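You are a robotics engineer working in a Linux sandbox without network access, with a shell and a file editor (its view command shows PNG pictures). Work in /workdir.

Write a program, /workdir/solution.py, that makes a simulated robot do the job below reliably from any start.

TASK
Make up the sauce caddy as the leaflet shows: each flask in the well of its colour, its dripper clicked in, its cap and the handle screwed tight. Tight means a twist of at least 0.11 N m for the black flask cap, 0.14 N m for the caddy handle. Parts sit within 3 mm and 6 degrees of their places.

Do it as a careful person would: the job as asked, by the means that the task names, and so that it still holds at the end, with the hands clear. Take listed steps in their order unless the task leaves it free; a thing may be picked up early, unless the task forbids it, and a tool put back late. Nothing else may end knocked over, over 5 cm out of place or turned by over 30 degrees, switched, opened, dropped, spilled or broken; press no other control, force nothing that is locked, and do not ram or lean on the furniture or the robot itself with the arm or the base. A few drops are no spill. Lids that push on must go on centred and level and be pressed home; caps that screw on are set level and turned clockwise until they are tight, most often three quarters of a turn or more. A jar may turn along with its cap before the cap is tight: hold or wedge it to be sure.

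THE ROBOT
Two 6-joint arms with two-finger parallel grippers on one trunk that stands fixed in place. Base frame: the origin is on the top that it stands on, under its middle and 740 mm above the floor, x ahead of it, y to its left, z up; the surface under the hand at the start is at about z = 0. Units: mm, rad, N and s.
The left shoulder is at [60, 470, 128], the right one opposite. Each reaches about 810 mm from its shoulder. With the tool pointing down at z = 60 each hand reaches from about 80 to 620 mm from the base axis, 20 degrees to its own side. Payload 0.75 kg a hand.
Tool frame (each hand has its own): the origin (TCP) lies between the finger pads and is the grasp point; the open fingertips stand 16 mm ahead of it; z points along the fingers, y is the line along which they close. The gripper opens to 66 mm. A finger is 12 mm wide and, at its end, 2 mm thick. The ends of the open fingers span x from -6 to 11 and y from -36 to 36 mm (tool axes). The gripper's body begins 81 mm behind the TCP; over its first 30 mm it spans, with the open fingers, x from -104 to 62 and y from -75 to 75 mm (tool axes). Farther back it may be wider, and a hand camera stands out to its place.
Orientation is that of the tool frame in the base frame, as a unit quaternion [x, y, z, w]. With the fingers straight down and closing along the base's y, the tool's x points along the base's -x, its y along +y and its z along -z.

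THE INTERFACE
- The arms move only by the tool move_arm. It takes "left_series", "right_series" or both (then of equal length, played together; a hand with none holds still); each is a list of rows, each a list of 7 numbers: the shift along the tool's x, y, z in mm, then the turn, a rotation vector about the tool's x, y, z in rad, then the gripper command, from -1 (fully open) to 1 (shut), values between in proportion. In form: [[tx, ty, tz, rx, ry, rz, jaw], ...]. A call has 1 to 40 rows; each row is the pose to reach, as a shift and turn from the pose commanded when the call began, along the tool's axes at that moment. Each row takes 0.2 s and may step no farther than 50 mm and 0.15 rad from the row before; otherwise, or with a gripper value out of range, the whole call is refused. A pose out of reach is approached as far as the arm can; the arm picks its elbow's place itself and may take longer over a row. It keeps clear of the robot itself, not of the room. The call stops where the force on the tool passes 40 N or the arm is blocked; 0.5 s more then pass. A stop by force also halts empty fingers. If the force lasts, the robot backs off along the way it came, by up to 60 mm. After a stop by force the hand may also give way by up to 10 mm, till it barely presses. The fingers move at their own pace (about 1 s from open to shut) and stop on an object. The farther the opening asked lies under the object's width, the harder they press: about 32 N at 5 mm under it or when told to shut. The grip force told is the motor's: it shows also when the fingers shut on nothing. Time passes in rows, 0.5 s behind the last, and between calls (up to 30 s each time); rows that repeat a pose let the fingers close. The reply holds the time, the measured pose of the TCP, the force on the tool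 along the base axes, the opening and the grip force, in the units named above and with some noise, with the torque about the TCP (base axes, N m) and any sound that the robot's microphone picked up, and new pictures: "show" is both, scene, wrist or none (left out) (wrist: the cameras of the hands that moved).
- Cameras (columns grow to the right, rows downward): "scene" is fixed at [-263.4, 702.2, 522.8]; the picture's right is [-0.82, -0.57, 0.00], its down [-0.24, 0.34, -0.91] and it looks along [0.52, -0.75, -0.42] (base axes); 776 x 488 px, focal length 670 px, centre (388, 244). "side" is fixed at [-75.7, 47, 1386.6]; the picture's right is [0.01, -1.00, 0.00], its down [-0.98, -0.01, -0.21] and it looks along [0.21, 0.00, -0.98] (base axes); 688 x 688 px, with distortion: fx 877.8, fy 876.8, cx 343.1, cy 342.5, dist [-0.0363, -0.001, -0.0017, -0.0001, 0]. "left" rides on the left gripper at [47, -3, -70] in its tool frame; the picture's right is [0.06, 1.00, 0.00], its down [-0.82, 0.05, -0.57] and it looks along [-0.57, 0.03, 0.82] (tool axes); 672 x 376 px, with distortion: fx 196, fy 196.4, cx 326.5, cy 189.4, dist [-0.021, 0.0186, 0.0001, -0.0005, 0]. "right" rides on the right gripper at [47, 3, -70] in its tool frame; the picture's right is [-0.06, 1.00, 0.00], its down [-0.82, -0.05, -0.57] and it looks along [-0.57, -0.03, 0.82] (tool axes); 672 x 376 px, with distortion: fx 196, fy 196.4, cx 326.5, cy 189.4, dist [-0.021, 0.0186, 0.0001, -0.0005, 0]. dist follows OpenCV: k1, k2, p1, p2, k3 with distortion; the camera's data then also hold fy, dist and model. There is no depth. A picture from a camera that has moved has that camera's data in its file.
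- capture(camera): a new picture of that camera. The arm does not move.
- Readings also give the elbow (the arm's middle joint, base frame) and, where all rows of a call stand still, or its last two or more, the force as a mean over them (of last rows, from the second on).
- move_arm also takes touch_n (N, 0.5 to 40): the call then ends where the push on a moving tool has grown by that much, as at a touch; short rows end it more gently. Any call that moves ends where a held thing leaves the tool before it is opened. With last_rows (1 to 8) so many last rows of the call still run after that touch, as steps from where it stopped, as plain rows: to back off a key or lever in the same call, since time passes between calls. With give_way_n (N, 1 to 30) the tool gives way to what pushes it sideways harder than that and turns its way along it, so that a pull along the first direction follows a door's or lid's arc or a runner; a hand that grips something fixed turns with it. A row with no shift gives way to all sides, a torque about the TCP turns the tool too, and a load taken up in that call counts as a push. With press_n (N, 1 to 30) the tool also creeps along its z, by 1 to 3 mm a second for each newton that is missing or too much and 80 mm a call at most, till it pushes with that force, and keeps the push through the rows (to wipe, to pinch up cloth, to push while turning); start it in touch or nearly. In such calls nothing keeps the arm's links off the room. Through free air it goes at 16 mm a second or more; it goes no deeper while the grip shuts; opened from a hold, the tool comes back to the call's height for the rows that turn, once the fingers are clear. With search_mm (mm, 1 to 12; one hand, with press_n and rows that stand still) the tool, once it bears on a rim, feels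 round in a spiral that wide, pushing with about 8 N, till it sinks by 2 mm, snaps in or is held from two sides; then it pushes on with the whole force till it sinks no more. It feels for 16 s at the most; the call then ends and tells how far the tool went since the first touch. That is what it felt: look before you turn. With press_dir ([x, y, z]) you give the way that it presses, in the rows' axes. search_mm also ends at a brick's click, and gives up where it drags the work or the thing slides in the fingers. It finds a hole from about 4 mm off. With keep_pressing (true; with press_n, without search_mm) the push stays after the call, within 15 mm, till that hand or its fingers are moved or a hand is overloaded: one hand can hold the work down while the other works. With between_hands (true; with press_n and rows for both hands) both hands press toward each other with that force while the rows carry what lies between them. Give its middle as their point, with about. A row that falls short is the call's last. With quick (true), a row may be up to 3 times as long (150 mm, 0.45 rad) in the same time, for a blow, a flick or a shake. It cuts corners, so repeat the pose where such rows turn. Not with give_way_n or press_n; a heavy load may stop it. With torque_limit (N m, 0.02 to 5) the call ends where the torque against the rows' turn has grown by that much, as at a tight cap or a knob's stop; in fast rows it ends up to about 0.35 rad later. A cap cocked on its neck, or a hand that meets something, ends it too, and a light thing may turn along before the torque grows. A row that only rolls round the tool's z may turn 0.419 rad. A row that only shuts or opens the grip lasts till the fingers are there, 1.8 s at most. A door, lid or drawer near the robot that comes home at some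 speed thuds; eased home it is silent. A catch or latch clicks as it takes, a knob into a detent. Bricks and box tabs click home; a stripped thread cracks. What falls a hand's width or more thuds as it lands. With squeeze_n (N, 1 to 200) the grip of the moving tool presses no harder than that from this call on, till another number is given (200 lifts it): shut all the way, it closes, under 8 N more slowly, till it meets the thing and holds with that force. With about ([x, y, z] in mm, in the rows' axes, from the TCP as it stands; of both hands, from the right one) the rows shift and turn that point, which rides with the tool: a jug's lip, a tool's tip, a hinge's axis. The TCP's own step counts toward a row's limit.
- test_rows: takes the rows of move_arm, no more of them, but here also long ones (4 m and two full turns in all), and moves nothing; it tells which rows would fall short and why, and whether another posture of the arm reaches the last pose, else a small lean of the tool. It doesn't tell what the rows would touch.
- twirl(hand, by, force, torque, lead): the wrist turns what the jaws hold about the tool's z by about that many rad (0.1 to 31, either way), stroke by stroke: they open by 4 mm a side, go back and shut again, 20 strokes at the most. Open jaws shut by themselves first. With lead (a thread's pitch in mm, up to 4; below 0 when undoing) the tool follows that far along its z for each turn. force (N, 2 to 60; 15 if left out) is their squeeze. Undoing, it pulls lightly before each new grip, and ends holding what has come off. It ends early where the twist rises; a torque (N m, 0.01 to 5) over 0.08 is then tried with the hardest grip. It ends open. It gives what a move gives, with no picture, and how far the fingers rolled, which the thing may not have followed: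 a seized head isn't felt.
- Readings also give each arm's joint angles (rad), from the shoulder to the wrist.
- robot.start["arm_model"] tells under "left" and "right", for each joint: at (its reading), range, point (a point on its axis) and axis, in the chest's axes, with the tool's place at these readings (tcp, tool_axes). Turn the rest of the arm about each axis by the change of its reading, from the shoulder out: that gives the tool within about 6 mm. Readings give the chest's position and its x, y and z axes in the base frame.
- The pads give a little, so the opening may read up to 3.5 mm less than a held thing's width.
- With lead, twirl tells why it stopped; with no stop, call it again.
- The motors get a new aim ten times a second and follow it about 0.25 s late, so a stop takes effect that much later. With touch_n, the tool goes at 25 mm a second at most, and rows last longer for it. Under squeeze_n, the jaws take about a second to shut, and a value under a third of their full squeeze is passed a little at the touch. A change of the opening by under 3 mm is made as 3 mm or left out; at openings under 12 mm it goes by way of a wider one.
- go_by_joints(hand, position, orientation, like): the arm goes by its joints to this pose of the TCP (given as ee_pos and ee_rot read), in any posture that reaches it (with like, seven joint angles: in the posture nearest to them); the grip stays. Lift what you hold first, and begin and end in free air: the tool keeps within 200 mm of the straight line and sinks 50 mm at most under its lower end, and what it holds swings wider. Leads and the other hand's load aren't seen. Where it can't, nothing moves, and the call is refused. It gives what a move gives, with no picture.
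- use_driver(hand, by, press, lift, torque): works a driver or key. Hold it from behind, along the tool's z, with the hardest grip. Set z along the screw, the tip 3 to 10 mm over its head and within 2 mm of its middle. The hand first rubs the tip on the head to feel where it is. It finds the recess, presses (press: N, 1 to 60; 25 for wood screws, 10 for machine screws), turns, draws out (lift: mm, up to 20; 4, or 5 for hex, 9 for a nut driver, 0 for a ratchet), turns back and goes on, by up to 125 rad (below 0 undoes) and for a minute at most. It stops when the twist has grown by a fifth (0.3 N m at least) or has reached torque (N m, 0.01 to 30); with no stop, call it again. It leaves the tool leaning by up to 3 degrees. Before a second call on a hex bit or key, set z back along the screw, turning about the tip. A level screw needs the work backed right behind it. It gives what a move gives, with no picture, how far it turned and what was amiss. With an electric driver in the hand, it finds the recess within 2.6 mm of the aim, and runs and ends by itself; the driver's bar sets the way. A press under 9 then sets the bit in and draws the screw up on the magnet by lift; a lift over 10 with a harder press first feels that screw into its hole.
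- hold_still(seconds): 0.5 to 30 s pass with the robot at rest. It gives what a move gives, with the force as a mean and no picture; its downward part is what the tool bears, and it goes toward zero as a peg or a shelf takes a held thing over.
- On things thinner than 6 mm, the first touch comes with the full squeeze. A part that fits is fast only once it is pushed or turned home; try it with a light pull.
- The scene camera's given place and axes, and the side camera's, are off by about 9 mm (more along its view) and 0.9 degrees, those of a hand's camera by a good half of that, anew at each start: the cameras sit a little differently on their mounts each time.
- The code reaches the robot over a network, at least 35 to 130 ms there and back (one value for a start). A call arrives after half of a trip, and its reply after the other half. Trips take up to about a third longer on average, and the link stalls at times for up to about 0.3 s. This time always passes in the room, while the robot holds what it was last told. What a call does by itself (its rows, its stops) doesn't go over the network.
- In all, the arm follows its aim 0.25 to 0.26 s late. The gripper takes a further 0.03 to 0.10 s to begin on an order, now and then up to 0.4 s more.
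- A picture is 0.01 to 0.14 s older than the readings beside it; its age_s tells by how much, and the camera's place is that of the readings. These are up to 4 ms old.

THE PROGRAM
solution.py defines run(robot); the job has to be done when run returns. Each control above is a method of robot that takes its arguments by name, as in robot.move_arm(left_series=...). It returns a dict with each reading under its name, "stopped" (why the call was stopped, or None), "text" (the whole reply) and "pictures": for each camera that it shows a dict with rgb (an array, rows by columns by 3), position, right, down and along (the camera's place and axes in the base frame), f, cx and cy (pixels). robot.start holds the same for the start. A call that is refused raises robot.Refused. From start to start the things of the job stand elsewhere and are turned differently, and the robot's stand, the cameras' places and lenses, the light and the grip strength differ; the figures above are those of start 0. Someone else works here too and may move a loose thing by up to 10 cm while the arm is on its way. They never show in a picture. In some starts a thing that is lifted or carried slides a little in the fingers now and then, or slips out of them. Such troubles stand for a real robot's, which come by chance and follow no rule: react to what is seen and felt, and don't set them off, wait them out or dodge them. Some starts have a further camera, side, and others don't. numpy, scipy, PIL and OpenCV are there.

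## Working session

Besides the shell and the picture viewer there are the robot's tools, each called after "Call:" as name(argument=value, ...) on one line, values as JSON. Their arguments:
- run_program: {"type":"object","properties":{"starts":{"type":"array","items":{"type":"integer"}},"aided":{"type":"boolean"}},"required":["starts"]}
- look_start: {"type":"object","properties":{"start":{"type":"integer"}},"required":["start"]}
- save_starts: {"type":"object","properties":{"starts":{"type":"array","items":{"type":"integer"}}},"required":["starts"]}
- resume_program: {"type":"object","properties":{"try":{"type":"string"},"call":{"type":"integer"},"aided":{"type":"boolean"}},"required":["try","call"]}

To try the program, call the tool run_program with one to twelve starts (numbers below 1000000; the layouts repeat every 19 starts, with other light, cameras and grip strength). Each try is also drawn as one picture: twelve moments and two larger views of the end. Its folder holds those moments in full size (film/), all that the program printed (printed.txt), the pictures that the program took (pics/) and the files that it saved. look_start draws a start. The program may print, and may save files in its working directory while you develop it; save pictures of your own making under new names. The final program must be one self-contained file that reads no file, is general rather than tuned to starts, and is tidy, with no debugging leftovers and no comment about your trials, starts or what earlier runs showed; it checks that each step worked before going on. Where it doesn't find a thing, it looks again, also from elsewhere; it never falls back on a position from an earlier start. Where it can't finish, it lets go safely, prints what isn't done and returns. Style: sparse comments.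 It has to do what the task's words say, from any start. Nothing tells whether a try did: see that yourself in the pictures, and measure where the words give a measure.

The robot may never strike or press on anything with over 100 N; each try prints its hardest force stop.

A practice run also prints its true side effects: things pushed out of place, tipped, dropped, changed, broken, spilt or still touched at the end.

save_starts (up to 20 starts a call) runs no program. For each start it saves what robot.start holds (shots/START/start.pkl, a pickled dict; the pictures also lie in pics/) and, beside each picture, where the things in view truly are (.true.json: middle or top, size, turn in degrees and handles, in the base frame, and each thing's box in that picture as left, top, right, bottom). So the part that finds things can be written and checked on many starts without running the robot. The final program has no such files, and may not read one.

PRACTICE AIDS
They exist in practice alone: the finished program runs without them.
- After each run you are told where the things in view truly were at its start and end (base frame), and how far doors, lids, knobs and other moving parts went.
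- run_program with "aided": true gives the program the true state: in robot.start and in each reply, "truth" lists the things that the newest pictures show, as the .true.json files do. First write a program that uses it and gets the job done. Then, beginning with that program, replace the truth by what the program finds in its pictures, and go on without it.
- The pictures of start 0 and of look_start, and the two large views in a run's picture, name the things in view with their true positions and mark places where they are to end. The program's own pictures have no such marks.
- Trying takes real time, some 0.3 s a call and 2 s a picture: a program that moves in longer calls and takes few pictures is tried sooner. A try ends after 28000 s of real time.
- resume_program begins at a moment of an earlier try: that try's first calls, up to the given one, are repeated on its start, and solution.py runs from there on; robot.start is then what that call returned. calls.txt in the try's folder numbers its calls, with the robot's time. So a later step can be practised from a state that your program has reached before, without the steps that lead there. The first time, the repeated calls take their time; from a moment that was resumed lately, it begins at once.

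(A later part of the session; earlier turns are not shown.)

```bash
cd /workdir && cat src/p6_hands.py
```

```text
# ---------------------------------------------------------------- handling

def above(T, height):
    return pose(Z * height) @ T


def tip_grip(height, tilt, back=0., beyond=0.):
    """The tool in a standing part's frame, with the fingertips at this height on its axis."""
    return pose((0, 0, height), downward(0, np.radians(tilt))) @ pose((back - 4, 0, beyond - 16))


def rod_grip(along, tilt, turn):
    """The tool across the rod of a handle whose x axis points down."""
    return pose((3.5, 0, along), spin(1, np.radians(tilt) + np.pi / 2) @ spin(2, turn)) @ pose((-4, 0, -16))


class Way:
    """How a kind of part is handled.

    Grips come with their costs; spare ones serve only to lay the part anew, in one of its rests on the table.
    Spreads and lifts are for taking and for leaving it; the last spread is for a part that lies.
    """

    def __init__(self, grips, spares, rests, count, widths, spreads, lifts, mouth, foot=0, mass=0., play=()):
        self.grips, self.spares, self.rests = grips, [(grip, 12) for grip in spares], rests
        self.turns, self.widths, self.spreads, self.lifts = turns(count), np.array(widths), spreads, lifts
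        self.mouth, self.foot, self.mass, self.play = mouth, foot * Z, mass, play

    def spread(self, place, end=0):
        return self.spreads[end if lean(place) < 1 else -1]


class Thread:
    """How a kind of part is screwed: grips with their costs, its heights when loose and tight, the twist it needs."""

    def __init__(self, grips, pitch, rest, seat, twist):
        self.grips, self.pitch, self.rest, self.seat, self.twist = grips, pitch, rest, seat, twist


TILTS = (0, 10, 20, 30, 40, 50)
WAYS = {
    FLASK: Way(
        grips=[(tip_grip(66, tilt, 2), (tilt - 10) / 4) for tilt in TILTS[1:]],
        spares=[*(tip_grip(58, tilt, beyond=6) for tilt in (-40, 50, -90, 90)),
                *(turns(8)[1] @ tip_grip(58, tilt, beyond=9) for tilt in (-40, 50, -90, 90))],
        rests=[np.eye(4), *turns(8) @ LYING[FLASK]],
        count=4, widths=[41.5, 53], spreads=(66, 53, 66), lifts=(72, 50), mouth=32, mass=.15),
    DRIPPER: Way(
        grips=[(tip_grip(5.7 + tilt / 13, tilt), tilt / 3) for tilt in TILTS],
        spares=[tip_grip(min(4.5 + abs(tilt) / 15, 10.5), tilt, beyond=2) for tilt in (-40, -65, 75, -90, 90, -115, 115)],
        rests=[pose(8 * Z), *turns(8) @ LYING[DRIPPER]],
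        count=24, widths=[10.5], spreads=(32, 28, 28), lifts=(36, 22), mouth=8, foot=-8),
    CAP: Way(
        grips=[(tip_grip(10, tilt, -tilt / 20), tilt / 4) for tilt in TILTS],
        spares=[tip_grip(17, tilt, beyond=5) for tilt in (-40, 50, -90, 90, -130, 140)],
        rests=[np.eye(4), *turns(8) @ LYING[CAP]],
        count=24, widths=[27.5], spreads=(56, 44, 37), lifts=(45, 35), mouth=8, play=[level(2, 0, .17, 2)]),
    HANDLE: Way(
        grips=[(rod_grip(along, tilt, turn), abs(tilt) / 4 + abs(along - 85) / 20 + 20 * (along + 2 * tilt > 100))
               for along in (85, 50, 120) for tilt in (0, -20, 20, -35, 35) for turn in (0, np.pi)],
        spares=[], rests=turns(8) @ LYING[HANDLE],
        count=24, widths=[8.5], spreads=(32, 46, 32), lifts=(50, 12), mouth=6.5),
}
THREADS = {
    CAP: Thread([(tip_grip(6 + tilt / 12, tilt, 3 - tilt / 7), tilt / 5) for tilt in TILTS[:4]], 3.5, CAP_REST, CAP_SEAT, .11),
    HANDLE: Thread([(pose((0, 0, 158.5), downward(0, np.radians(tilt))) @ pose((-1, 0, 0)), tilt / 4)
                    for tilt in TILTS[:4]], 1.25, HANDLE_REST, HANDLE_SEAT, .14),
}
NOTCHES = 48
SUNK = 3.


class Hands(Finder):
    """Takes things up and brings them where they belong."""

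    def ends(self, arm, thing, place, grip, end):
        """The best turn, and its cost, for taking (end 0) or leaving (end 1) a thing at a place."""
        way = WAYS[thing.model]
        cost = self.station(arm, place @ way.turns @ grip, way.lifts[end], way.spread(place, end), [thing])
        return way.turns[cost.argmin()], cost.min()

    def plan(self, thing, start, goal, arms=None):
        """The cheapest (cost, arm, grip) that takes the thing from a place to its goal."""
        best = (np.inf, None, None)
        for grip, cost in WAYS[thing.model].grips:
            for arm in arms or self.arms:
                if cost < best[0]:
                    turn, taking = self.ends(arm, thing, start, grip, 0)
                    total = cost + taking + (self.ends(arm, thing, goal, grip, 1)[1] if taking < np.inf else 0)
                    if total < best[0]:
                        best = (total, arm, turn @ grip)
        return best

    def need(self, arm, thing, *others):
        """Looks at a thing that must be in its place."""
        if thing in self.look(arm, thing, *others) and self.look(arm, thing):
            self.sought = thing
            raise Trouble('the %s is not where it was' % thing.name)

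    def take(self, arm, thing, grip):
        way, planned = WAYS[thing.model], thing.place()
        arm.grip(way.spread(planned))
        self.travel(arm, above(planned @ grip, way.lifts[0]))
        thing.root().loosen(level(.5, .005))
        self.need(arm, thing)
        if norm((thing.place() @ grip - planned @ grip)[:3, 3]) > 6:
            raise Trouble('the %s has been moved' % thing.name)
        arm.slide(above(thing.place() @ grip, 12), 18)
        self.look(arm, thing)
        arm.slide(thing.place() @ grip, 6)
        arm.settle(thing.place() @ grip, (4, 0, 16), .8, 1.3)
        arm.grip(0, squeeze_n=200)
        if abs(arm.opening - way.widths).min() > 4:
            self.sought = thing
            raise Trouble('the fingers did not close on the %s' % thing.name)
        self.attach(arm, thing)
        self.look(arm, thing)
        arm.load = way.mass
        arm.slide(above(arm.place(), way.lifts[0]), 12)
        self.look(arm, thing)

    def attach(self, arm, thing):
        """The closing fingers push the thing about a little and centre it between them."""
        arm.gripped = arm.opening
        thing.root().loosen(level(1.5, .01))
        thing.hand_to(arm)
        thing.loosen([.2, .5, .2, .005, .006, .012])
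        origin, axis = thing.local[:3, 3], thing.local[:3, 2]
        gripped = origin - axis * (origin @ axis)
        slope = np.r_[Y, np.cross(gripped, Y)] @ twists(thing.local)
        self.belief.fuse(np.eye(len(self.belief.P))[thing.slot], np.outer(slope, slope) / .09, -slope * gripped[1] / .09)

    def watch(self, arm, thing):
        """Posts a free arm where its camera shows how a thing has swung in the other hand; returns who watches."""
        rod = apply(thing.place(), np.linspace(0, 2, 12)[:, None] * thing.model.middle)
        stands = [tipped(180 - tilt) @ pose(-away * Z) for tilt in (45, 60) for away in (150, 200)]
        tools = np.vstack([pose(rod.mean(0)) @ turns(36) @ stand for stand in stands])
        tools = tools[self.station(arm, tools, 1, OPEN, ()) < 8]
        if len(tools) == 0:
            return []
        views = inv(tools @ arm.eye())
        shown = [1 - hidden(apply(view, rod), self.blockers(view, thing)).mean() for view in views]
        worth = shown * abs(tools[:, :3, 1] @ np.cross(Z, thing.parent.place()[:3, 1])) / apply(views, rod[0])[:, 2]
        worth *= self.room(arm, arm.solve(tools), OPEN) > 25
        if worth.max() == 0:
            return []
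        arm.grip(OPEN)
        self.travel(arm, tools[worth.argmax()], alone=False)
        return [arm]

    def mate(self, arm, thing, base, seat):
        """Brings the held thing over its seat on the base and lowers it until it has gone in."""
        way, slid = WAYS[thing.model], IN_HAND[thing.model][0] / 2
        turn, cost = self.ends(arm, thing, base.place() @ seat, inv(thing.local), 1)
        if cost == np.inf:
            raise Trouble('the %s cannot be brought to its place in this grip' % thing.name)

        def goal(height, aside=0):
            return pose(height * Z + aside) @ base.place() @ seat @ turn @ inv(thing.local)

        def depth():
            return way.mouth - (thing.place() - base.place() @ seat)[2, 3]

        def look():
            base.root().loosen(level(.3, .003))
            base.loosen(level(.3, .003))
            for viewer in viewers:
                self.need(viewer, base, thing)

        self.travel(arm, goal(way.lifts[1]))
        viewers, across = [arm], goal(0)[:3, 1]
        if thing is self.handle:
            viewers = self.watch(self.other(arm), thing) + viewers
            thing.loosen(slid * (len(viewers) > 1))
        look()
        arm.slide(goal(way.mouth + 11), 10)
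        for attempt in range(20):
            look()
            # Later tries spiral outward, most along the line of sight, where a camera tells least.
            angle, radius = 2.4 * (attempt - 2), max(0, attempt - 1) ** .5
            aside = radius * (np.cos(angle) * np.cross(Z, across) + .45 * np.sin(angle) * across)
            foot = apply(thing.local, way.foot)
            arm.slide(goal(way.mouth + 4, aside), 4)
            arm.settle(goal(way.mouth + 4, aside), foot, .7, 2.5)
            before = (thing.place() - base.place() @ seat)[:3, 3]  #dev
            for push in (5.5, 9):
                arm.slide(goal(way.mouth - push, aside), 4, touching=True)
                self.say('mate', thing.name, attempt, before - way.mouth * Z, apply(arm.place(), foot) - apply(goal(way.mouth), foot), arm.force())  #dev
                if depth() > SUNK or arm.force()[2] > 5.5 or thing is self.handle and depth() < 1.5:
                    break
            # A thing that slides in the fingers feels like one that sinks, so only a look can tell.
            thing.loosen(slid)
            if depth() > SUNK:
                look()
                self.say('sunk', depth())  #dev
                if depth() > SUNK - 1:
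                    return goal
            if depth() < -2:
                thing.local = inv(arm.place()) @ above(thing.place(), depth() + 1)
            arm.slide(above(arm.place(), 11 + depth()), 6, touching=True)
        raise Trouble('the %s does not go into its place' % thing.name)

    def release(self, arm, thing, base, seat):
        way = WAYS[thing.model]
        local = inv(base.place() @ seat) @ thing.place()
        arm.grip(way.spreads[1])
        thing.put(seat @ pose(R=spin(2, heading(local))), level(.5, .02, .002, .5), base, way.play)
        arm.rise(way.lifts[0])

    def press(self, arm, tip, forces):
        """Pushes straight down with growing force until something snaps; whether it did."""
        q, start, side = arm.q, apply(arm.place(), tip), np.zeros(3)
        for force in forces:
            stopped = arm.push(q, tip, side - force * Z)
            gone, snapped = apply(arm.place(), tip) - start, 'snap' in arm.reply['text']
            side -= .3 * gone * (1, 1, 0)
            if snapped or stopped or gone[2] < -8:
                break
        self.say('press', force, gone, arm.force(), snapped, stopped)  #dev
        arm.push(q, tip, np.zeros(3))
        return snapped

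    def free_places(self, thing, count):
        """For each of a thing's rests, so many places on the table with room all round."""
        grid = np.array([(x, y, 0) for x in range(140, 441, 50) for y in range(-350, 351, 50)], float)
        found = []
        for rest in WAYS[thing.model].rests:
            places = pose(grid) @ rest
            gap = self.clearance(apply(places, skin(thing.model)[::5, :3]), thing).min(1)
            cost = norm(grid - (270, thing.place()[1, 3] / 4, 0), axis=1) - 2 * np.minimum(gap, 80)
            found += [places[k] for k in np.argsort(cost) if gap[k] > 32][:count * (1 if lean(rest) else 3)]
        return found

    def set_down(self, arm, thing, places, costs=0):
        """Leaves the held thing at the cheapest of the places."""
        way = WAYS[thing.model]
        slant = tipped(-15 * (thing is self.handle and self.held_by_knob()))
        options = [self.ends(arm, thing, place @ slant, inv(thing.local), 0) for place in places]
        costs = costs + np.array([cost for _, cost in options])
        if costs.min(initial=np.inf) == np.inf:
            raise Trouble('there is no place to put the %s down' % thing.name)
        place, (turn, _) = places[costs.argmin()], options[costs.argmin()]
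        self.travel(arm, above(place @ slant @ turn @ inv(thing.local), 25))
        self.look(arm, thing)
        goal = place @ slant @ turn @ inv(thing.local)
        arm.slide(above(goal, 7), 8)
        arm.slide(above(goal, -2.5), 4, touching=True)
        arm.grip(max(way.spread(place), arm.opening + 9))
        thing.put(place @ turn, level(2.5, .08))
        arm.rise(way.lifts[0])
        self.need(arm, thing)

    def relay(self, thing, goal, arms=None):
        """Lays a thing anew on the table, as the first hop of its cheapest way to a goal that one of the arms is to reach."""
        way, places = WAYS[thing.model], [thing.place(), *self.free_places(thing, 5)]
        holds = [(arm, grip, cost) for arm in self.arms for grip, cost in way.grips + way.spares]
        ends = np.array([[self.ends(arm, thing, place, grip, 0)[1] + cost / 2 for arm, grip, cost in holds] for place in places])
        hops = 15 + (ends[:, None] + ends).min(-1)
        onward = np.array([np.inf] + [2 * self.plan(thing, place, goal, arms)[0] for place in places[1:]])
        for _ in range(2):
            onward[1:] = np.minimum(onward, (hops + onward).min(1))[1:]
        best = (hops[0] + onward).argmin()
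        if best == 0:
            raise Trouble('the %s is out of reach' % thing.name)
        arm, grip, _ = holds[(ends[0] + ends[best]).argmin()]
        self.say('relay', thing.name, np.degrees(lean(places[0])), arm.name, 180 - np.degrees(lean(grip)), places[best][:3, 2:].T.ravel(), hops[0, best], onward[best])  #dev
        self.take(arm, thing, self.ends(arm, thing, places[0], grip, 0)[0] @ grip)
        self.set_down(arm, thing, places, onward)

    def held_by_knob(self):
        return self.handle.held() and inv(self.handle.local)[2, 3] > 145

    def pass_handle(self, giver, meeting, grip):
        """The giver holds the handle out by its rod and the other hand takes it by the knob."""
        handle, taker, way = self.handle, self.other(giver), WAYS[HANDLE]
        turn, cost = self.ends(giver, handle, meeting, inv(handle.local), 1)
        if cost == np.inf:
            raise Trouble('the handle cannot be held out in this grip')
        self.travel(giver, meeting @ turn @ inv(handle.local))
        self.look(giver, handle)
        cost = self.station(taker, handle.place() @ way.turns @ grip, 1, 56, [handle], alone=False)
        if cost.min() == np.inf:
            raise Trouble('the knob cannot be reached')
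        grip = way.turns[cost.argmin()] @ grip
        taker.grip(56)
        self.travel(taker, handle.place() @ above(grip, 55), alone=False)
        for height in (20, 0):
            self.look(taker, handle)
            taker.slide(handle.place() @ above(grip, height), 12)
        self.look(taker, handle)
        taker.settle(handle.place() @ grip)
        taker.grip(0, squeeze_n=200)
        if abs(taker.opening - 28) > 4:
            taker.grip(56)
            taker.slide(handle.place() @ above(grip, 55))
            raise Trouble('the fingers did not close on the knob')
        giver.grip(36)
        self.attach(taker, handle)
        handle.loosen([.7, .3, .7, .01, .02, .001])
        giver.slide(giver.place() @ pose((0, 0, -60)))
        self.look(giver, handle)
        self.look(taker, handle)
        self.park(giver)

    def strokes(self, thing, origin):
        """The best arm, grip and clockwise run of turns for screwing a thing that stands at the origin."""
        best, circle = (np.inf, None, None, None), turns(NOTCHES)[::-1]
        for arm in self.arms:
            for grip, cost in THREADS[thing.model].grips:
                tools = pose(origin) @ circle @ grip
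                costs = self.station(arm, tools, 25, 44, [thing])
                costs[abs(arm.solve(tools)[:, 5]) > 2.6] = np.inf
                for count in (4, 8, 12, 16, 24, 32):
                    runs = (np.arange(NOTCHES)[:, None] + np.arange(count + 2)) % NOTCHES
                    totals = cost + costs[runs].max(1) + 80 / count
                    if totals.min() < best[0]:
                        best = (totals.min(), arm, grip, circle[runs[totals.argmin()]])
        if best[1] is None:
            raise Trouble('neither hand has room to screw the %s' % thing.name)
        return best[1:]

    def straighten(self, arm, thing, grips):
        """Looks at a thing on its thread, and while it leans, pinches it upright with the best of the grips."""
        base, rest = thing.parent, pose(THREADS[thing.model].rest * Z)
        tools = pose(apply(base.place(), rest[:3, 3])) @ grips
        arm.grip(56)
        for _ in range(4):
            self.travel(arm, above(tools[len(tools) // 2], 25))
            self.need(arm, thing)
            self.say('lean', np.degrees(lean(thing.local)), thing.local[:3, 3])  #dev
            if lean(thing.local) < .12:
                thing.play = ()
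                return
            tools = pose(apply(base.place(), rest[:3, 3])) @ grips
            tool = tools[abs(tools[:, :3, 1] @ thing.place()[:3, 2]).argmax()]
            self.travel(arm, above(tool, 25))
            arm.slide(tool, 8)
            arm.grip(0, squeeze_n=15)
            arm.slide(above(tool, -3), 3, touching=True)
            arm.grip(56)
            thing.put(rest, level(.5, 0, .01, 1.5), base, thing.play)
            base.root().loosen(level(.5, .005))
            arm.rise(25)
        raise Trouble('the %s does not stand upright' % thing.name)

    def screw(self, thing):
        """Turns a thing clockwise, stroke by stroke, until the twist is enough; the grip slips before a thread strips."""
        thread = THREADS[thing.model]
        arm, grip, run = self.strokes(thing, thing.place()[:3, 3])
        self.say('strokes', thing.name, arm.name, 180 - np.degrees(lean(grip)), len(run))  #dev
        head = grip[2, 3] * Z

        def tools(notches):
            return pose(apply(thing.place(), head) - head) @ run[notches] @ grip

        at, turned, idle, peaks, twist = len(run) // 2, 0, [], [], 0.
        self.straighten(arm, thing, run @ grip)
        arm.grip(44)
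        arm.slide(tools(at), 10)
        while turned < 6 * NOTCHES and twist < thread.twist + .05:
            arm.follow(arm.pace(np.vstack([arm.q, arm.solve(tools(np.arange(at, -1, -1)))]), 25, .14))
            self.look(arm, thing)
            arm.slide(tools(1))
            idle.append(arm.twist())
            arm.settle(tools(1), tolerance=.8)
            arm.grip(0, squeeze_n=19 + 2 * len(peaks))
            if abs(arm.opening - 27.5) > 4:
                break
            at, axis, start, high = 1, pose(apply(thing.place(), head)), arm.place(), []
            while at < len(run) - 1 and len(high) < 3:
                notches = np.arange(at + 1, min(at + (2 if high else 9), len(run)))
                gone = (notches - 1) / NOTCHES
                path = axis @ pose(-gone[:, None] * thread.pitch * Z, spin(2, -2 * np.pi * gone)) @ inv(axis) @ start
                limit = {} if high else {'torque_limit': .07}
                stopped = arm.follow(arm.solve(path), touching=True, onset=.008, **limit)
                reached = notches[norm((path - arm.place())[:, :3, :3], axis=(1, 2)).argmin()]
                at, turned = reached, turned + reached - at
                self.say('   turn', at, turned, arm.twist(), arm.opening, arm.force(), (arm.place() - path[reached - notches[0]])[:3, 3], stopped)  #dev
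                if arm.opening < 23:
                    break
                if stopped or high or arm.twist() > np.median(idle) + .11:
                    high.append(arm.twist())
                else:
                    idle.append(arm.twist())
            peaks = peaks + [peak - np.median(idle) for peak in high] if high else []
            twist = sorted(peaks + [0, 0])[-2]
            arm.grip(44)
            thing.local = above(thing.local, -(at - 1) * thread.pitch / NOTCHES)
            thing.local[2, 3] = max(thing.local[2, 3], thread.seat)
            thing.root().loosen(level(.5, .005))
            thing.parent.loosen(level(.4, .01))
            thing.loosen(level(.2, 0, .005, .8))
            self.say(' stroke', turned, twist, np.median(idle), thing.local[:3, 3])  #dev
        arm.rise(25)
        self.need(arm, thing)
        self.say('screwed', thing.local[:3, 3], np.degrees(lean(thing.local)))  #dev
        if twist < thread.twist + .05 or thing.local[2, 3] > thread.seat + 3.5:
            raise Trouble('the %s is not screwed tight' % thing.name)
```

```bash
cd /workdir && cat src/p7_job.py src/p4_cell.py
```

```text
# ---------------------------------------------------------------- the job

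class Job(Hands):
    """The leaflet's steps. Each does one piece of its work from whatever state things are in."""

    def __init__(self, robot):
        super().__init__(robot)
        self.done = set()

    def seats(self, thing):
        """The (base, seat) pairs that are open to a part."""
        if thing.model is FLASK:
            return [(self.caddy, pose((*WELLS[thing.name.split()[0]], WELL_FLOOR)))]
        if thing.model is HANDLE:
            return [(self.caddy, pose(Z * HANDLE_REST))]
        taken = [other.parent for other in self.known(thing) if other.model is thing.model]
        height = FLASK_TOP if thing.model is DRIPPER else CAP_REST
        return [(flask, pose(Z * height)) for flask in self.flasks.values() if flask not in taken]

    def fetch(self, parts):
        """Takes up one of the parts, the one for the most awkward seat first; returns (arm, part, base, seat)."""
        for part in parts:
            if part.held():
                base, seat = min(self.seats(part), key=lambda option: self.ends(
                    part.parent, part, option[0].place() @ option[1], inv(part.local), 1)[1])
                return part.parent, part, base, seat
        for _ in range(5):
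            plans = [[(*self.plan(part, part.place(), base.place() @ seat), part, base, seat)
                      for base, seat in self.seats(part)] for part in parts]
            costs = np.array([[min(plan[0], 1e3) for plan in row] for row in plans])
            pairs = zip(*linear_sum_assignment(costs ** 2)) if costs.shape[1] > 1 else ((k, 0) for k in range(len(parts)))
            _, arm, grip, part, base, seat = max((plans[i][k] for i, k in pairs), key=lambda plan: plan[0] if plan[1] else -1)
            self.say('fetch', part.name, base.name, _, arm and (arm.name, 180 - np.degrees(lean(grip))))  #dev
            if arm:
                self.take(arm, part, grip)
                return arm, part, base, seat
            self.relay(part, base.place() @ seat)
        raise Trouble('there is no grip that gets the %s to its place' % part.name)

    def confirm(self, arm, part, seat, tolerance):
        """Looks whether a part that was let go sits on its seat."""
        part.parent.loosen(level(.5, .005))
        part.loosen(level(0, 0, .01, 2.5))
        self.need(arm, part)
        self.say('confirm', part.name, (part.local - seat)[:3, 3], np.degrees(lean(part.local)))  #dev
        if abs(part.local[2, 3] - seat[2, 3]) > tolerance or lean(part.local) > .1:
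            raise Trouble('the %s does not sit right' % part.name)

    def place_flask(self, flasks):
        arm, flask, caddy, seat = self.fetch(flasks)
        goal = self.mate(arm, flask, caddy, seat)
        arm.slide(goal(-2), 8, touching=True)
        self.release(arm, flask, caddy, seat)
        self.confirm(arm, flask, seat, 3)
        flask.put(seat @ pose(R=spin(2, heading(flask.local))), level(.5, .02), caddy)
        self.done.add(flask)

    def click_dripper(self, drippers):
        arm, dripper, flask, seat = self.fetch(drippers)
        self.mate(arm, dripper, flask, seat)
        if not self.press(arm, dripper.local[:3, 3], (6, 12, 18, 23, 28, 33)):
            arm.rise(25)
            raise Trouble('the dripper did not click in')
        self.release(arm, dripper, flask, seat)
        self.done.add(dripper)
        self.confirm(arm, dripper, seat, 3)
        dripper.put(seat, level(.2, 0), flask)

    def screw_cap(self, caps):
        cap = next((cap for cap in caps if cap.rides_on(self.caddy)), None)
        if cap is None:
            arm, cap, flask, seat = self.fetch(caps)
            goal = self.mate(arm, cap, flask, seat)
            arm.slide(goal(-2), 4, touching=True)
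            self.release(arm, cap, flask, seat)
            self.confirm(arm, cap, seat, 4)
        self.screw(cap)
        self.done.add(cap)

    def screw_handle(self, handles):
        handle, = handles
        (caddy, seat), = self.seats(handle)
        if handle.parent is not caddy:
            arm, grip, _ = self.strokes(handle, apply(caddy.place(), seat[:3, 3]))
            if not self.held_by_knob():
                giver = self.other(arm)
                meeting = pose((280, 0, 310), spin(0, -arm.side * np.pi / 4)) @ pose((0, 0, -160))
                if handle.parent is arm:
                    self.tidy_up()
                if not handle.held():
                    if self.plan(handle, handle.place(), meeting, [giver])[0] > 20:
                        self.relay(handle, meeting, [giver])
                    self.take(giver, handle, self.plan(handle, handle.place(), meeting, [giver])[2])
                self.pass_handle(giver, meeting, grip)
            arm = handle.parent
            goal = self.mate(arm, handle, caddy, seat)
            arm.slide(goal(-1), 4, touching=True)
            self.release(arm, handle, caddy, seat)
            handle.loosen(level(0, 0, .03, .5))
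            self.confirm(arm, handle, seat, 4)
        self.screw(handle)
        self.done.add(handle)

    def take_stock(self):
        """After a trouble: frees the hands of what they do not rightly hold, and looks the table over."""
        for arm in self.arms:
            if arm.slipped():
                self.let_go(arm, self.load_of(arm))
            if not self.load_of(arm) and not arm.parked:
                if arm.jaw == 1:
                    arm.grip(max(arm.opening, 12) + 22)
                arm.rise(60)
        self.find_again()
        for part in self.things:
            if part.model in WAYS and not part.parent:
                self.reseat(part)

    def reseat(self, part):
        """A loose part that stands right over one of its seats sits on it."""
        for base, seat in self.seats(part):
            local = inv(base.place() @ seat) @ part.place()
            if norm(local[:2, 3]) < 7 and lean(local) < (.5 if part.model is CAP else .1):
                part.put(seat @ pose(R=local[:3, :3]), level(1, .02, .02, 3), base, WAYS[part.model].play)

    def let_go(self, arm, part):
        """A part that has slipped rests on what is below it, even if the fingers have caught its top."""
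        part.put(pose(part.place()[:3, 3] * (1, 1, 0), spin(2, heading(part.place()))), level(5, .1))
        self.sought, arm.gripped = part, 0.
        self.reseat(part)
        if arm.opening > 3:
            arm.slide(above(arm.place(), -4), 4, touching=True)

    def tidy_up(self):
        """Puts down whatever a hand still holds."""
        for arm in self.arms:
            if self.load_of(arm):
                self.set_down(arm, self.load_of(arm), self.free_places(self.load_of(arm), 12))

    def withdraw(self, arm):
        """Parks an arm; what it could not put away is first lowered onto whatever is below."""
        part = self.load_of(arm)
        if part:
            path = arm.tool_line(arm.place(), above(arm.place(), -arm.place()[2, 3]))
            free = self.room(arm, path, arm.opening, carried=(part.model, part.local)) > -4
            arm.follow(arm.pace(path[:max(2, free.argmin())], 8), touching=True)
            arm.grip(arm.opening + 20)
            part.hand_to(None)
        self.park(arm)

    def attempt(self, step, *arguments):
        try:
            step(*arguments)
            return True
        except (Trouble, self.robot.Refused) as trouble:
            print(trouble)
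            return False

    def carry_out(self, step, parts):
        """Repeats a step until all its parts are in place; whether that came about."""
        failures = 0
        while failures < 8 and not self.done.issuperset(parts):
            failures = 0 if self.attempt(step, [part for part in parts if part not in self.done]) else failures + 1
            if failures:
                self.attempt(self.take_stock)
            if failures in (2, 4, 6) and not self.attempt(self.tidy_up):
                self.attempt(self.take_stock)
        return self.done.issuperset(parts)

    def work(self):
        """Goes through the steps in order; returns the parts that are not in place."""
        steps = [(self.place_flask, list(self.flasks.values())), (self.click_dripper, self.drippers),
                 (self.screw_cap, self.caps), (self.screw_handle, [self.handle])]
        surveyed = any(self.attempt(self.survey) for _ in range(2))
        if surveyed and not all(self.carry_out(step, parts) for step, parts in steps):
            self.attempt(self.tidy_up)
        for arm in self.arms:
            self.attempt(self.withdraw, arm)
        return [part.name for _, parts in steps for part in parts if part not in self.done or not part.rides_on(self.caddy)]


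def run(robot):
    missing = Job(robot).work()
    print('not done: ' + ', '.join(missing) if missing else 'the caddy is made up')
# ---------------------------------------------------------------- the work place

def hand_points(opening):
    """Points on the fingers and the gripper's body, each with the gap it should keep."""
    rows = []
    for d in (0, 5, 11, 18, 26, 35, 46, 58, 72, 86):
        for x in np.linspace(-0.6 - .32 * d, 9.4 + .21 * d, 2 + (d > 15)):
            for y in (opening / 2 + .08 * d, opening / 2 + 1.4 + min(.4 * d, 8 + .3 * d)):
                rows += [(x, side * y, 16 - d, 1.5 + d / 25) for side in (-1, 1)]
    for x in np.linspace(-104, 62, 9):
        for y in np.linspace(-75, 75, 8):
            rows += [(x, y, z, 5) for z in (-81, -110, -150) if z == -81 or x in (-104, 62) or abs(y) == 75]
    return np.array(rows + [(47, y, -70, 14) for y in (-12, 12)])


def skin(model):
    rows = [np.c_[perimeter(*size)[0][::14, :2] + (x, y)] for x, y, _, _, *size in model.solids]
    return np.array([(*p, z, 3) for ring, solid in zip(rows, model.solids) for p in ring
                     for z in np.linspace(solid[2], solid[3], 2 + int((solid[3] - solid[2]) / 20))])


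FIXTURES = Model([(0, 0, 0, 110, 54, 54, 54), (-12, 0, 0, 900, 42, 36, 36),
                  (40, 470, 0, 60, 125, 105, 90), (40, -470, 0, 60, 125, 105, 90),
                  (60, 470, 0, 200, 70, 70, 70), (60, -470, 0, 200, 70, 70, 70)])
SURVEYS = [[(230, 40, -80, 0), (260, 170, -90, 0), (350, 200, 0, 0), (400, 330, -20, 15), (260, 340, -90, 0),
            (220, 200, 0, 0), (60, 230, 0, 0)],
           [(330, 420, -45, 0), (400, 260, -45, 10), (300, 110, -45, 5), (170, 110, -45, 0), (130, 250, -100, 0)]]
SURVEY_HEIGHT = 290
SEEN = 0.5
LOOSE = [level(1.5, .03), level(6, .12)]
SLID = np.array([1.5, .3, 2, .01, .05, .02])
SWUNG = np.array([2.5, .3, 2, .01, .15, .02])
IN_HAND = {DRIPPER: [SLID / 2], CAP: [SLID, SWUNG], FLASK: [SLID, 4 * SLID], HANDLE: [SLID, 4 * SLID]}


def share_of(things):
    return sum(thing.share * thing.count for thing in things) / max(sum(thing.count for thing in things), 1)


class Cell:
    """Knows where things are, looks at them, and moves the arms clear of them."""

    def __init__(self, robot):
        self.robot, self.belief = robot, Belief()
        self.arms = [Arm(robot, self.belief, name) for name in ('left', 'right')]
        self.things, self.sought = [], None
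        self.leaflet = self.thing('leaflet', LEAFLET)
        self.caddy, self.holder = self.thing('caddy', CADDY), self.thing('holder', HOLDER)
        self.flasks = {colour: self.thing(colour + ' flask', FLASK) for colour in WELLS}
        self.drippers = [self.thing('dripper', DRIPPER) for _ in WELLS]
        self.caps = [self.thing('cap', CAP) for _ in WELLS]
        self.handle = self.thing('handle', HANDLE)

    def thing(self, name, model):
        self.things.append(Thing(self.belief, name, model))
        return self.things[-1]

    def known(self, *but):
        return [thing for thing in self.things if thing.root().local is not None and thing not in but]

    def clearance(self, points, thing):
        """The distance from each point to all that does not ride on the thing."""
        return np.min([distance(other.model.solids, apply(inv(other.place()), points)) for other in self.known()
                       if not other.rides_on(thing)] + [distance(FIXTURES.solids, points)], 0)

    def other(self, arm):
        return self.arms[arm is self.arms[0]]

    def load_of(self, arm):
        return next((thing for thing in self.known() if thing.parent is arm), None)

    def free_arms(self):
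        return [arm for arm in self.arms if not self.load_of(arm)]

    def blockers(self, view, thing):
        return [(view @ other.place(), other.model) for other in self.known(thing)]

    def match(self, shot, thing):
        arm = shot.arm
        arm.stand_as_in(shot)
        view, place = inv(arm.place() @ arm.eye()), thing.place()
        H = inv(twists(place)) @ (thing.jacobian() - arm.jacobian(camera=True))
        model = LOOSE_DRIPPER if thing.model is DRIPPER and not thing.parent else thing.model
        return Match(shot, model, view @ place, H @ self.belief.P @ H.T, self.blockers(view, thing)), H

    def measure(self, shot, things):
        """Updates things from a shot; returns the share of their edges that it shows in place."""
        for thing in things:
            match, H = self.match(shot, thing)
            thing.share, thing.count = match.share * (match.surprise < 24), match.count
            thing.match = match  #dev
            if thing.share >= SEEN:
                self.belief.fuse(H, match.information, match.pull)
        return share_of(things)

    def track(self, shot, thing, slacks=()):
        """Measures a thing with all that it is part of; a move by a slack is believed if that fits clearly better."""
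        root = thing.root()
        group = sorted((other for other in self.known() if other.rides_on(root)),
                       key=lambda other: (other is not root, other.rides_on(thing)))
        shot.arm.stand_as_in(shot)
        before = self.belief.save()
        self.measure(shot, group)
        allowed = None  #dev
        for loose, slack in [(thing, slack) for slack in thing.play] + [(root, slack) for slack in slacks]:
            moved = [other for other in group if other.rides_on(loose)]
            best, after = share_of(moved), self.belief.save()
            if best < 0.7:
                self.belief.load(before)
                loose.loosen(slack)
                self.measure(shot, group)
                if share_of(moved) <= max(best + 0.13, SEEN):
                    self.belief.load(after)
                else:  #dev
                    allowed = slack  #dev
        self.note(group, share_of(group), allowed)  #dev
        return share_of(group) >= SEEN and thing.share >= .8 * SEEN

    def look(self, arm, *things):
        """Takes a picture and measures the things in it; returns those that it does not show."""
        shot = arm.shoot()
        if not any(thing.rides_on(self.caddy) for thing in things):
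            self.track(shot, self.caddy)
        return [thing for thing in things if not self.track(shot, thing, IN_HAND[thing.model] if thing.held() else LOOSE)]

    def fit_fingers(self, arm, shots):
        """Finds the camera's place on the hand from the fingers in the mean of the shots."""
        fingers = Thing(self.belief, 'fingers', finger_model(shots[0].opening))
        fingers.put(np.eye(4), np.zeros(6), arm)
        mean = copy.copy(shots[-1])
        mean.rgb, mean.blurs = np.mean([shot.rgb for shot in shots], 0), {}
        match, H = self.match(mean, fingers)
        if match.share < 0.5:
            raise Trouble('the fingers of the %s hand are not where they should be' % arm.name)
        self.belief.fuse(H, match.information, match.pull)
        for shot in shots:
            shot.cover()

    def room(self, arm, q, opening, ignore=(), carried=None, alone=False):
        """The least gap, beyond the gaps to be kept, of the hand, the forearm and what is carried."""
        marks = hand_points(opening)
        if carried is not None:
            model, hold = carried
            marks = np.vstack([marks, np.c_[apply(hold, skin(model)[:, :3]), skin(model)[:, 3]]])
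        T, _, joints = forward(q + arm.bend(q), arm.error[STRETCH])
        share = np.linspace(0, 1, 8)[:, None]
        forearm = joints[:, 2:3] * (1 - share) + joints[:, 3:4] * share
        points = apply(arm.base(), np.concatenate([apply(T, marks[:, :3]), forearm], 1))
        keep = np.r_[marks[:, 3], [45] * 8]
        gap = np.minimum(points[..., 2] + 1, 200) - keep
        obstacles = [(thing.place(), thing.model) for thing in self.known(*ignore) if not thing.rides_on(arm)]
        if not alone:
            obstacles.append((self.other(arm).place(), OTHER_HAND))
        for place, model in obstacles + [(np.eye(4), FIXTURES)]:
            near = norm(points - apply(place, model.middle), axis=-1) < model.size + 60
            if near.any():
                apart = distance(model.solids, apply(inv(place), points[near])) - np.broadcast_to(keep, near.shape)[near]
                gap[near] = np.minimum(gap[near], apart)
        return gap.min(1)

    def station(self, arm, tools, lift, opening, ignore, alone=True):
        """The cost of working at each of these tool poses, infinite where the arm cannot."""
        cost = np.full(len(tools), np.inf)
        able = arm.reaches(above(tools, -4)) & arm.reaches(above(tools, lift))
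        if able.any():
            q = arm.solve(np.concatenate([above(tools[able], height) for height in (0, lift / 2, lift)]))
            room = self.room(arm, q, opening, ignore, alone=alone).reshape(3, -1).min(0)
            q = q[able.sum():-able.sum()]
            posture = .4 * abs(q[:, 5]) + abs(q[:, 3]) + 60 * np.maximum(0, 1 - q[:, 2]) ** 2 + 8 * np.maximum(0, .6 - q[:, 4])
            cost[able] = np.where(room > 0, posture + .5 * np.maximum(0, 10 - room), np.inf)
        return cost

    def route(self, arm, goal):
        """A dense joint path to the joint values of the goal: up, if need be toward open ground, across and down."""
        held = self.load_of(arm)
        carried = held and (held.model, held.local)
        tip = held.local[:3, 3] if held else 16 * Z
        ends = np.array([arm.q, goal])
        room = self.room(arm, ends, arm.opening, carried=carried)
        upright = held and held.model is FLASK and lean(arm.place(ends) @ held.local).max() < .5
        best = (-np.inf, None)
        for inward in (0, 80, 160, 240):
            for height in (0, 70, 120, 170, 200, 240, 290):
                legs = []
                for T in arm.place(ends):
                    leg = arm.upward(T, tip, max(0, height - apply(T, tip)[2]))
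                    top, home = arm.place(leg[-1]), (np.array([300, 260 * arm.side, 0]) - T[:3, 3]) * (1, 1, 0)
                    legs.append(np.vstack([leg, arm.tool_line(top, pose(unit(home) * min(norm(home), inward)) @ top)]))
                path = np.vstack([legs[0], arm.joint_line(legs[0][-1], legs[1][-1]), legs[1][::-1]])
                tool = arm.place(path)
                if upright:
                    axis = (tool @ held.local)[:, :3, 2]
                    back = unit(np.cross(axis, Z)) * np.maximum(lean(tool @ held.local) - .2, 0)[:, None]
                    path = arm.solve(pose(tool[:, :3, 3], rot(back) @ tool[:, :3, :3]))
                path = np.clip(path, np.minimum(LOW - .08, ends.min(0)), np.maximum(HIGH + .03, ends.max(0)))
                tool = arm.place(path)
                if abs(np.diff(path, axis=0)).max() > .3 or upright and lean(tool @ held.local).max() > .55:
                    continue
                away = norm(tool[:, None, :3, 3] - tool[[0, -1], :3, 3], axis=-1)
                wanted = np.minimum(np.minimum(room - 1.5, 2) + .25 * np.maximum(away - 10, 0), 18).min(1)
                gaps = self.room(arm, path, arm.opening, carried=carried)
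                if (gaps >= wanted).all():
                    return path
                if gaps.min() > min(room.min() - 1.5, -1):
                    best = max(best, ((gaps - wanted).min(), path), key=lambda option: option[0])
        if best[1] is None:
            raise Trouble('no free way for the %s arm' % arm.name)
        return best[1]

    def travel(self, arm, goal, speed=36, alone=True):
        if alone:
            self.park(self.other(arm))
        arm.parked = False
        arm.follow(arm.pace(self.route(arm, arm.solve(goal)), speed))

    def park(self, arm):
        if not arm.parked:
            held = self.load_of(arm)
            tilt = np.pi - lean(held.local) if held and held.model is FLASK else 0
            self.travel(arm, pose((270 + 200 * np.sin(tilt), 440 * arm.side, 310), downward(0, tilt)), 42, alone=False)
            arm.parked = True

    def sweep(self, arm, views):
        shots = []
        for x, y, yaw, tilt in views:
            self.travel(arm, pose((x, y * arm.side, SURVEY_HEIGHT), downward(*np.radians([yaw * arm.side, tilt]))), 42)
            shots.append(arm.shoot())
        return shots
```

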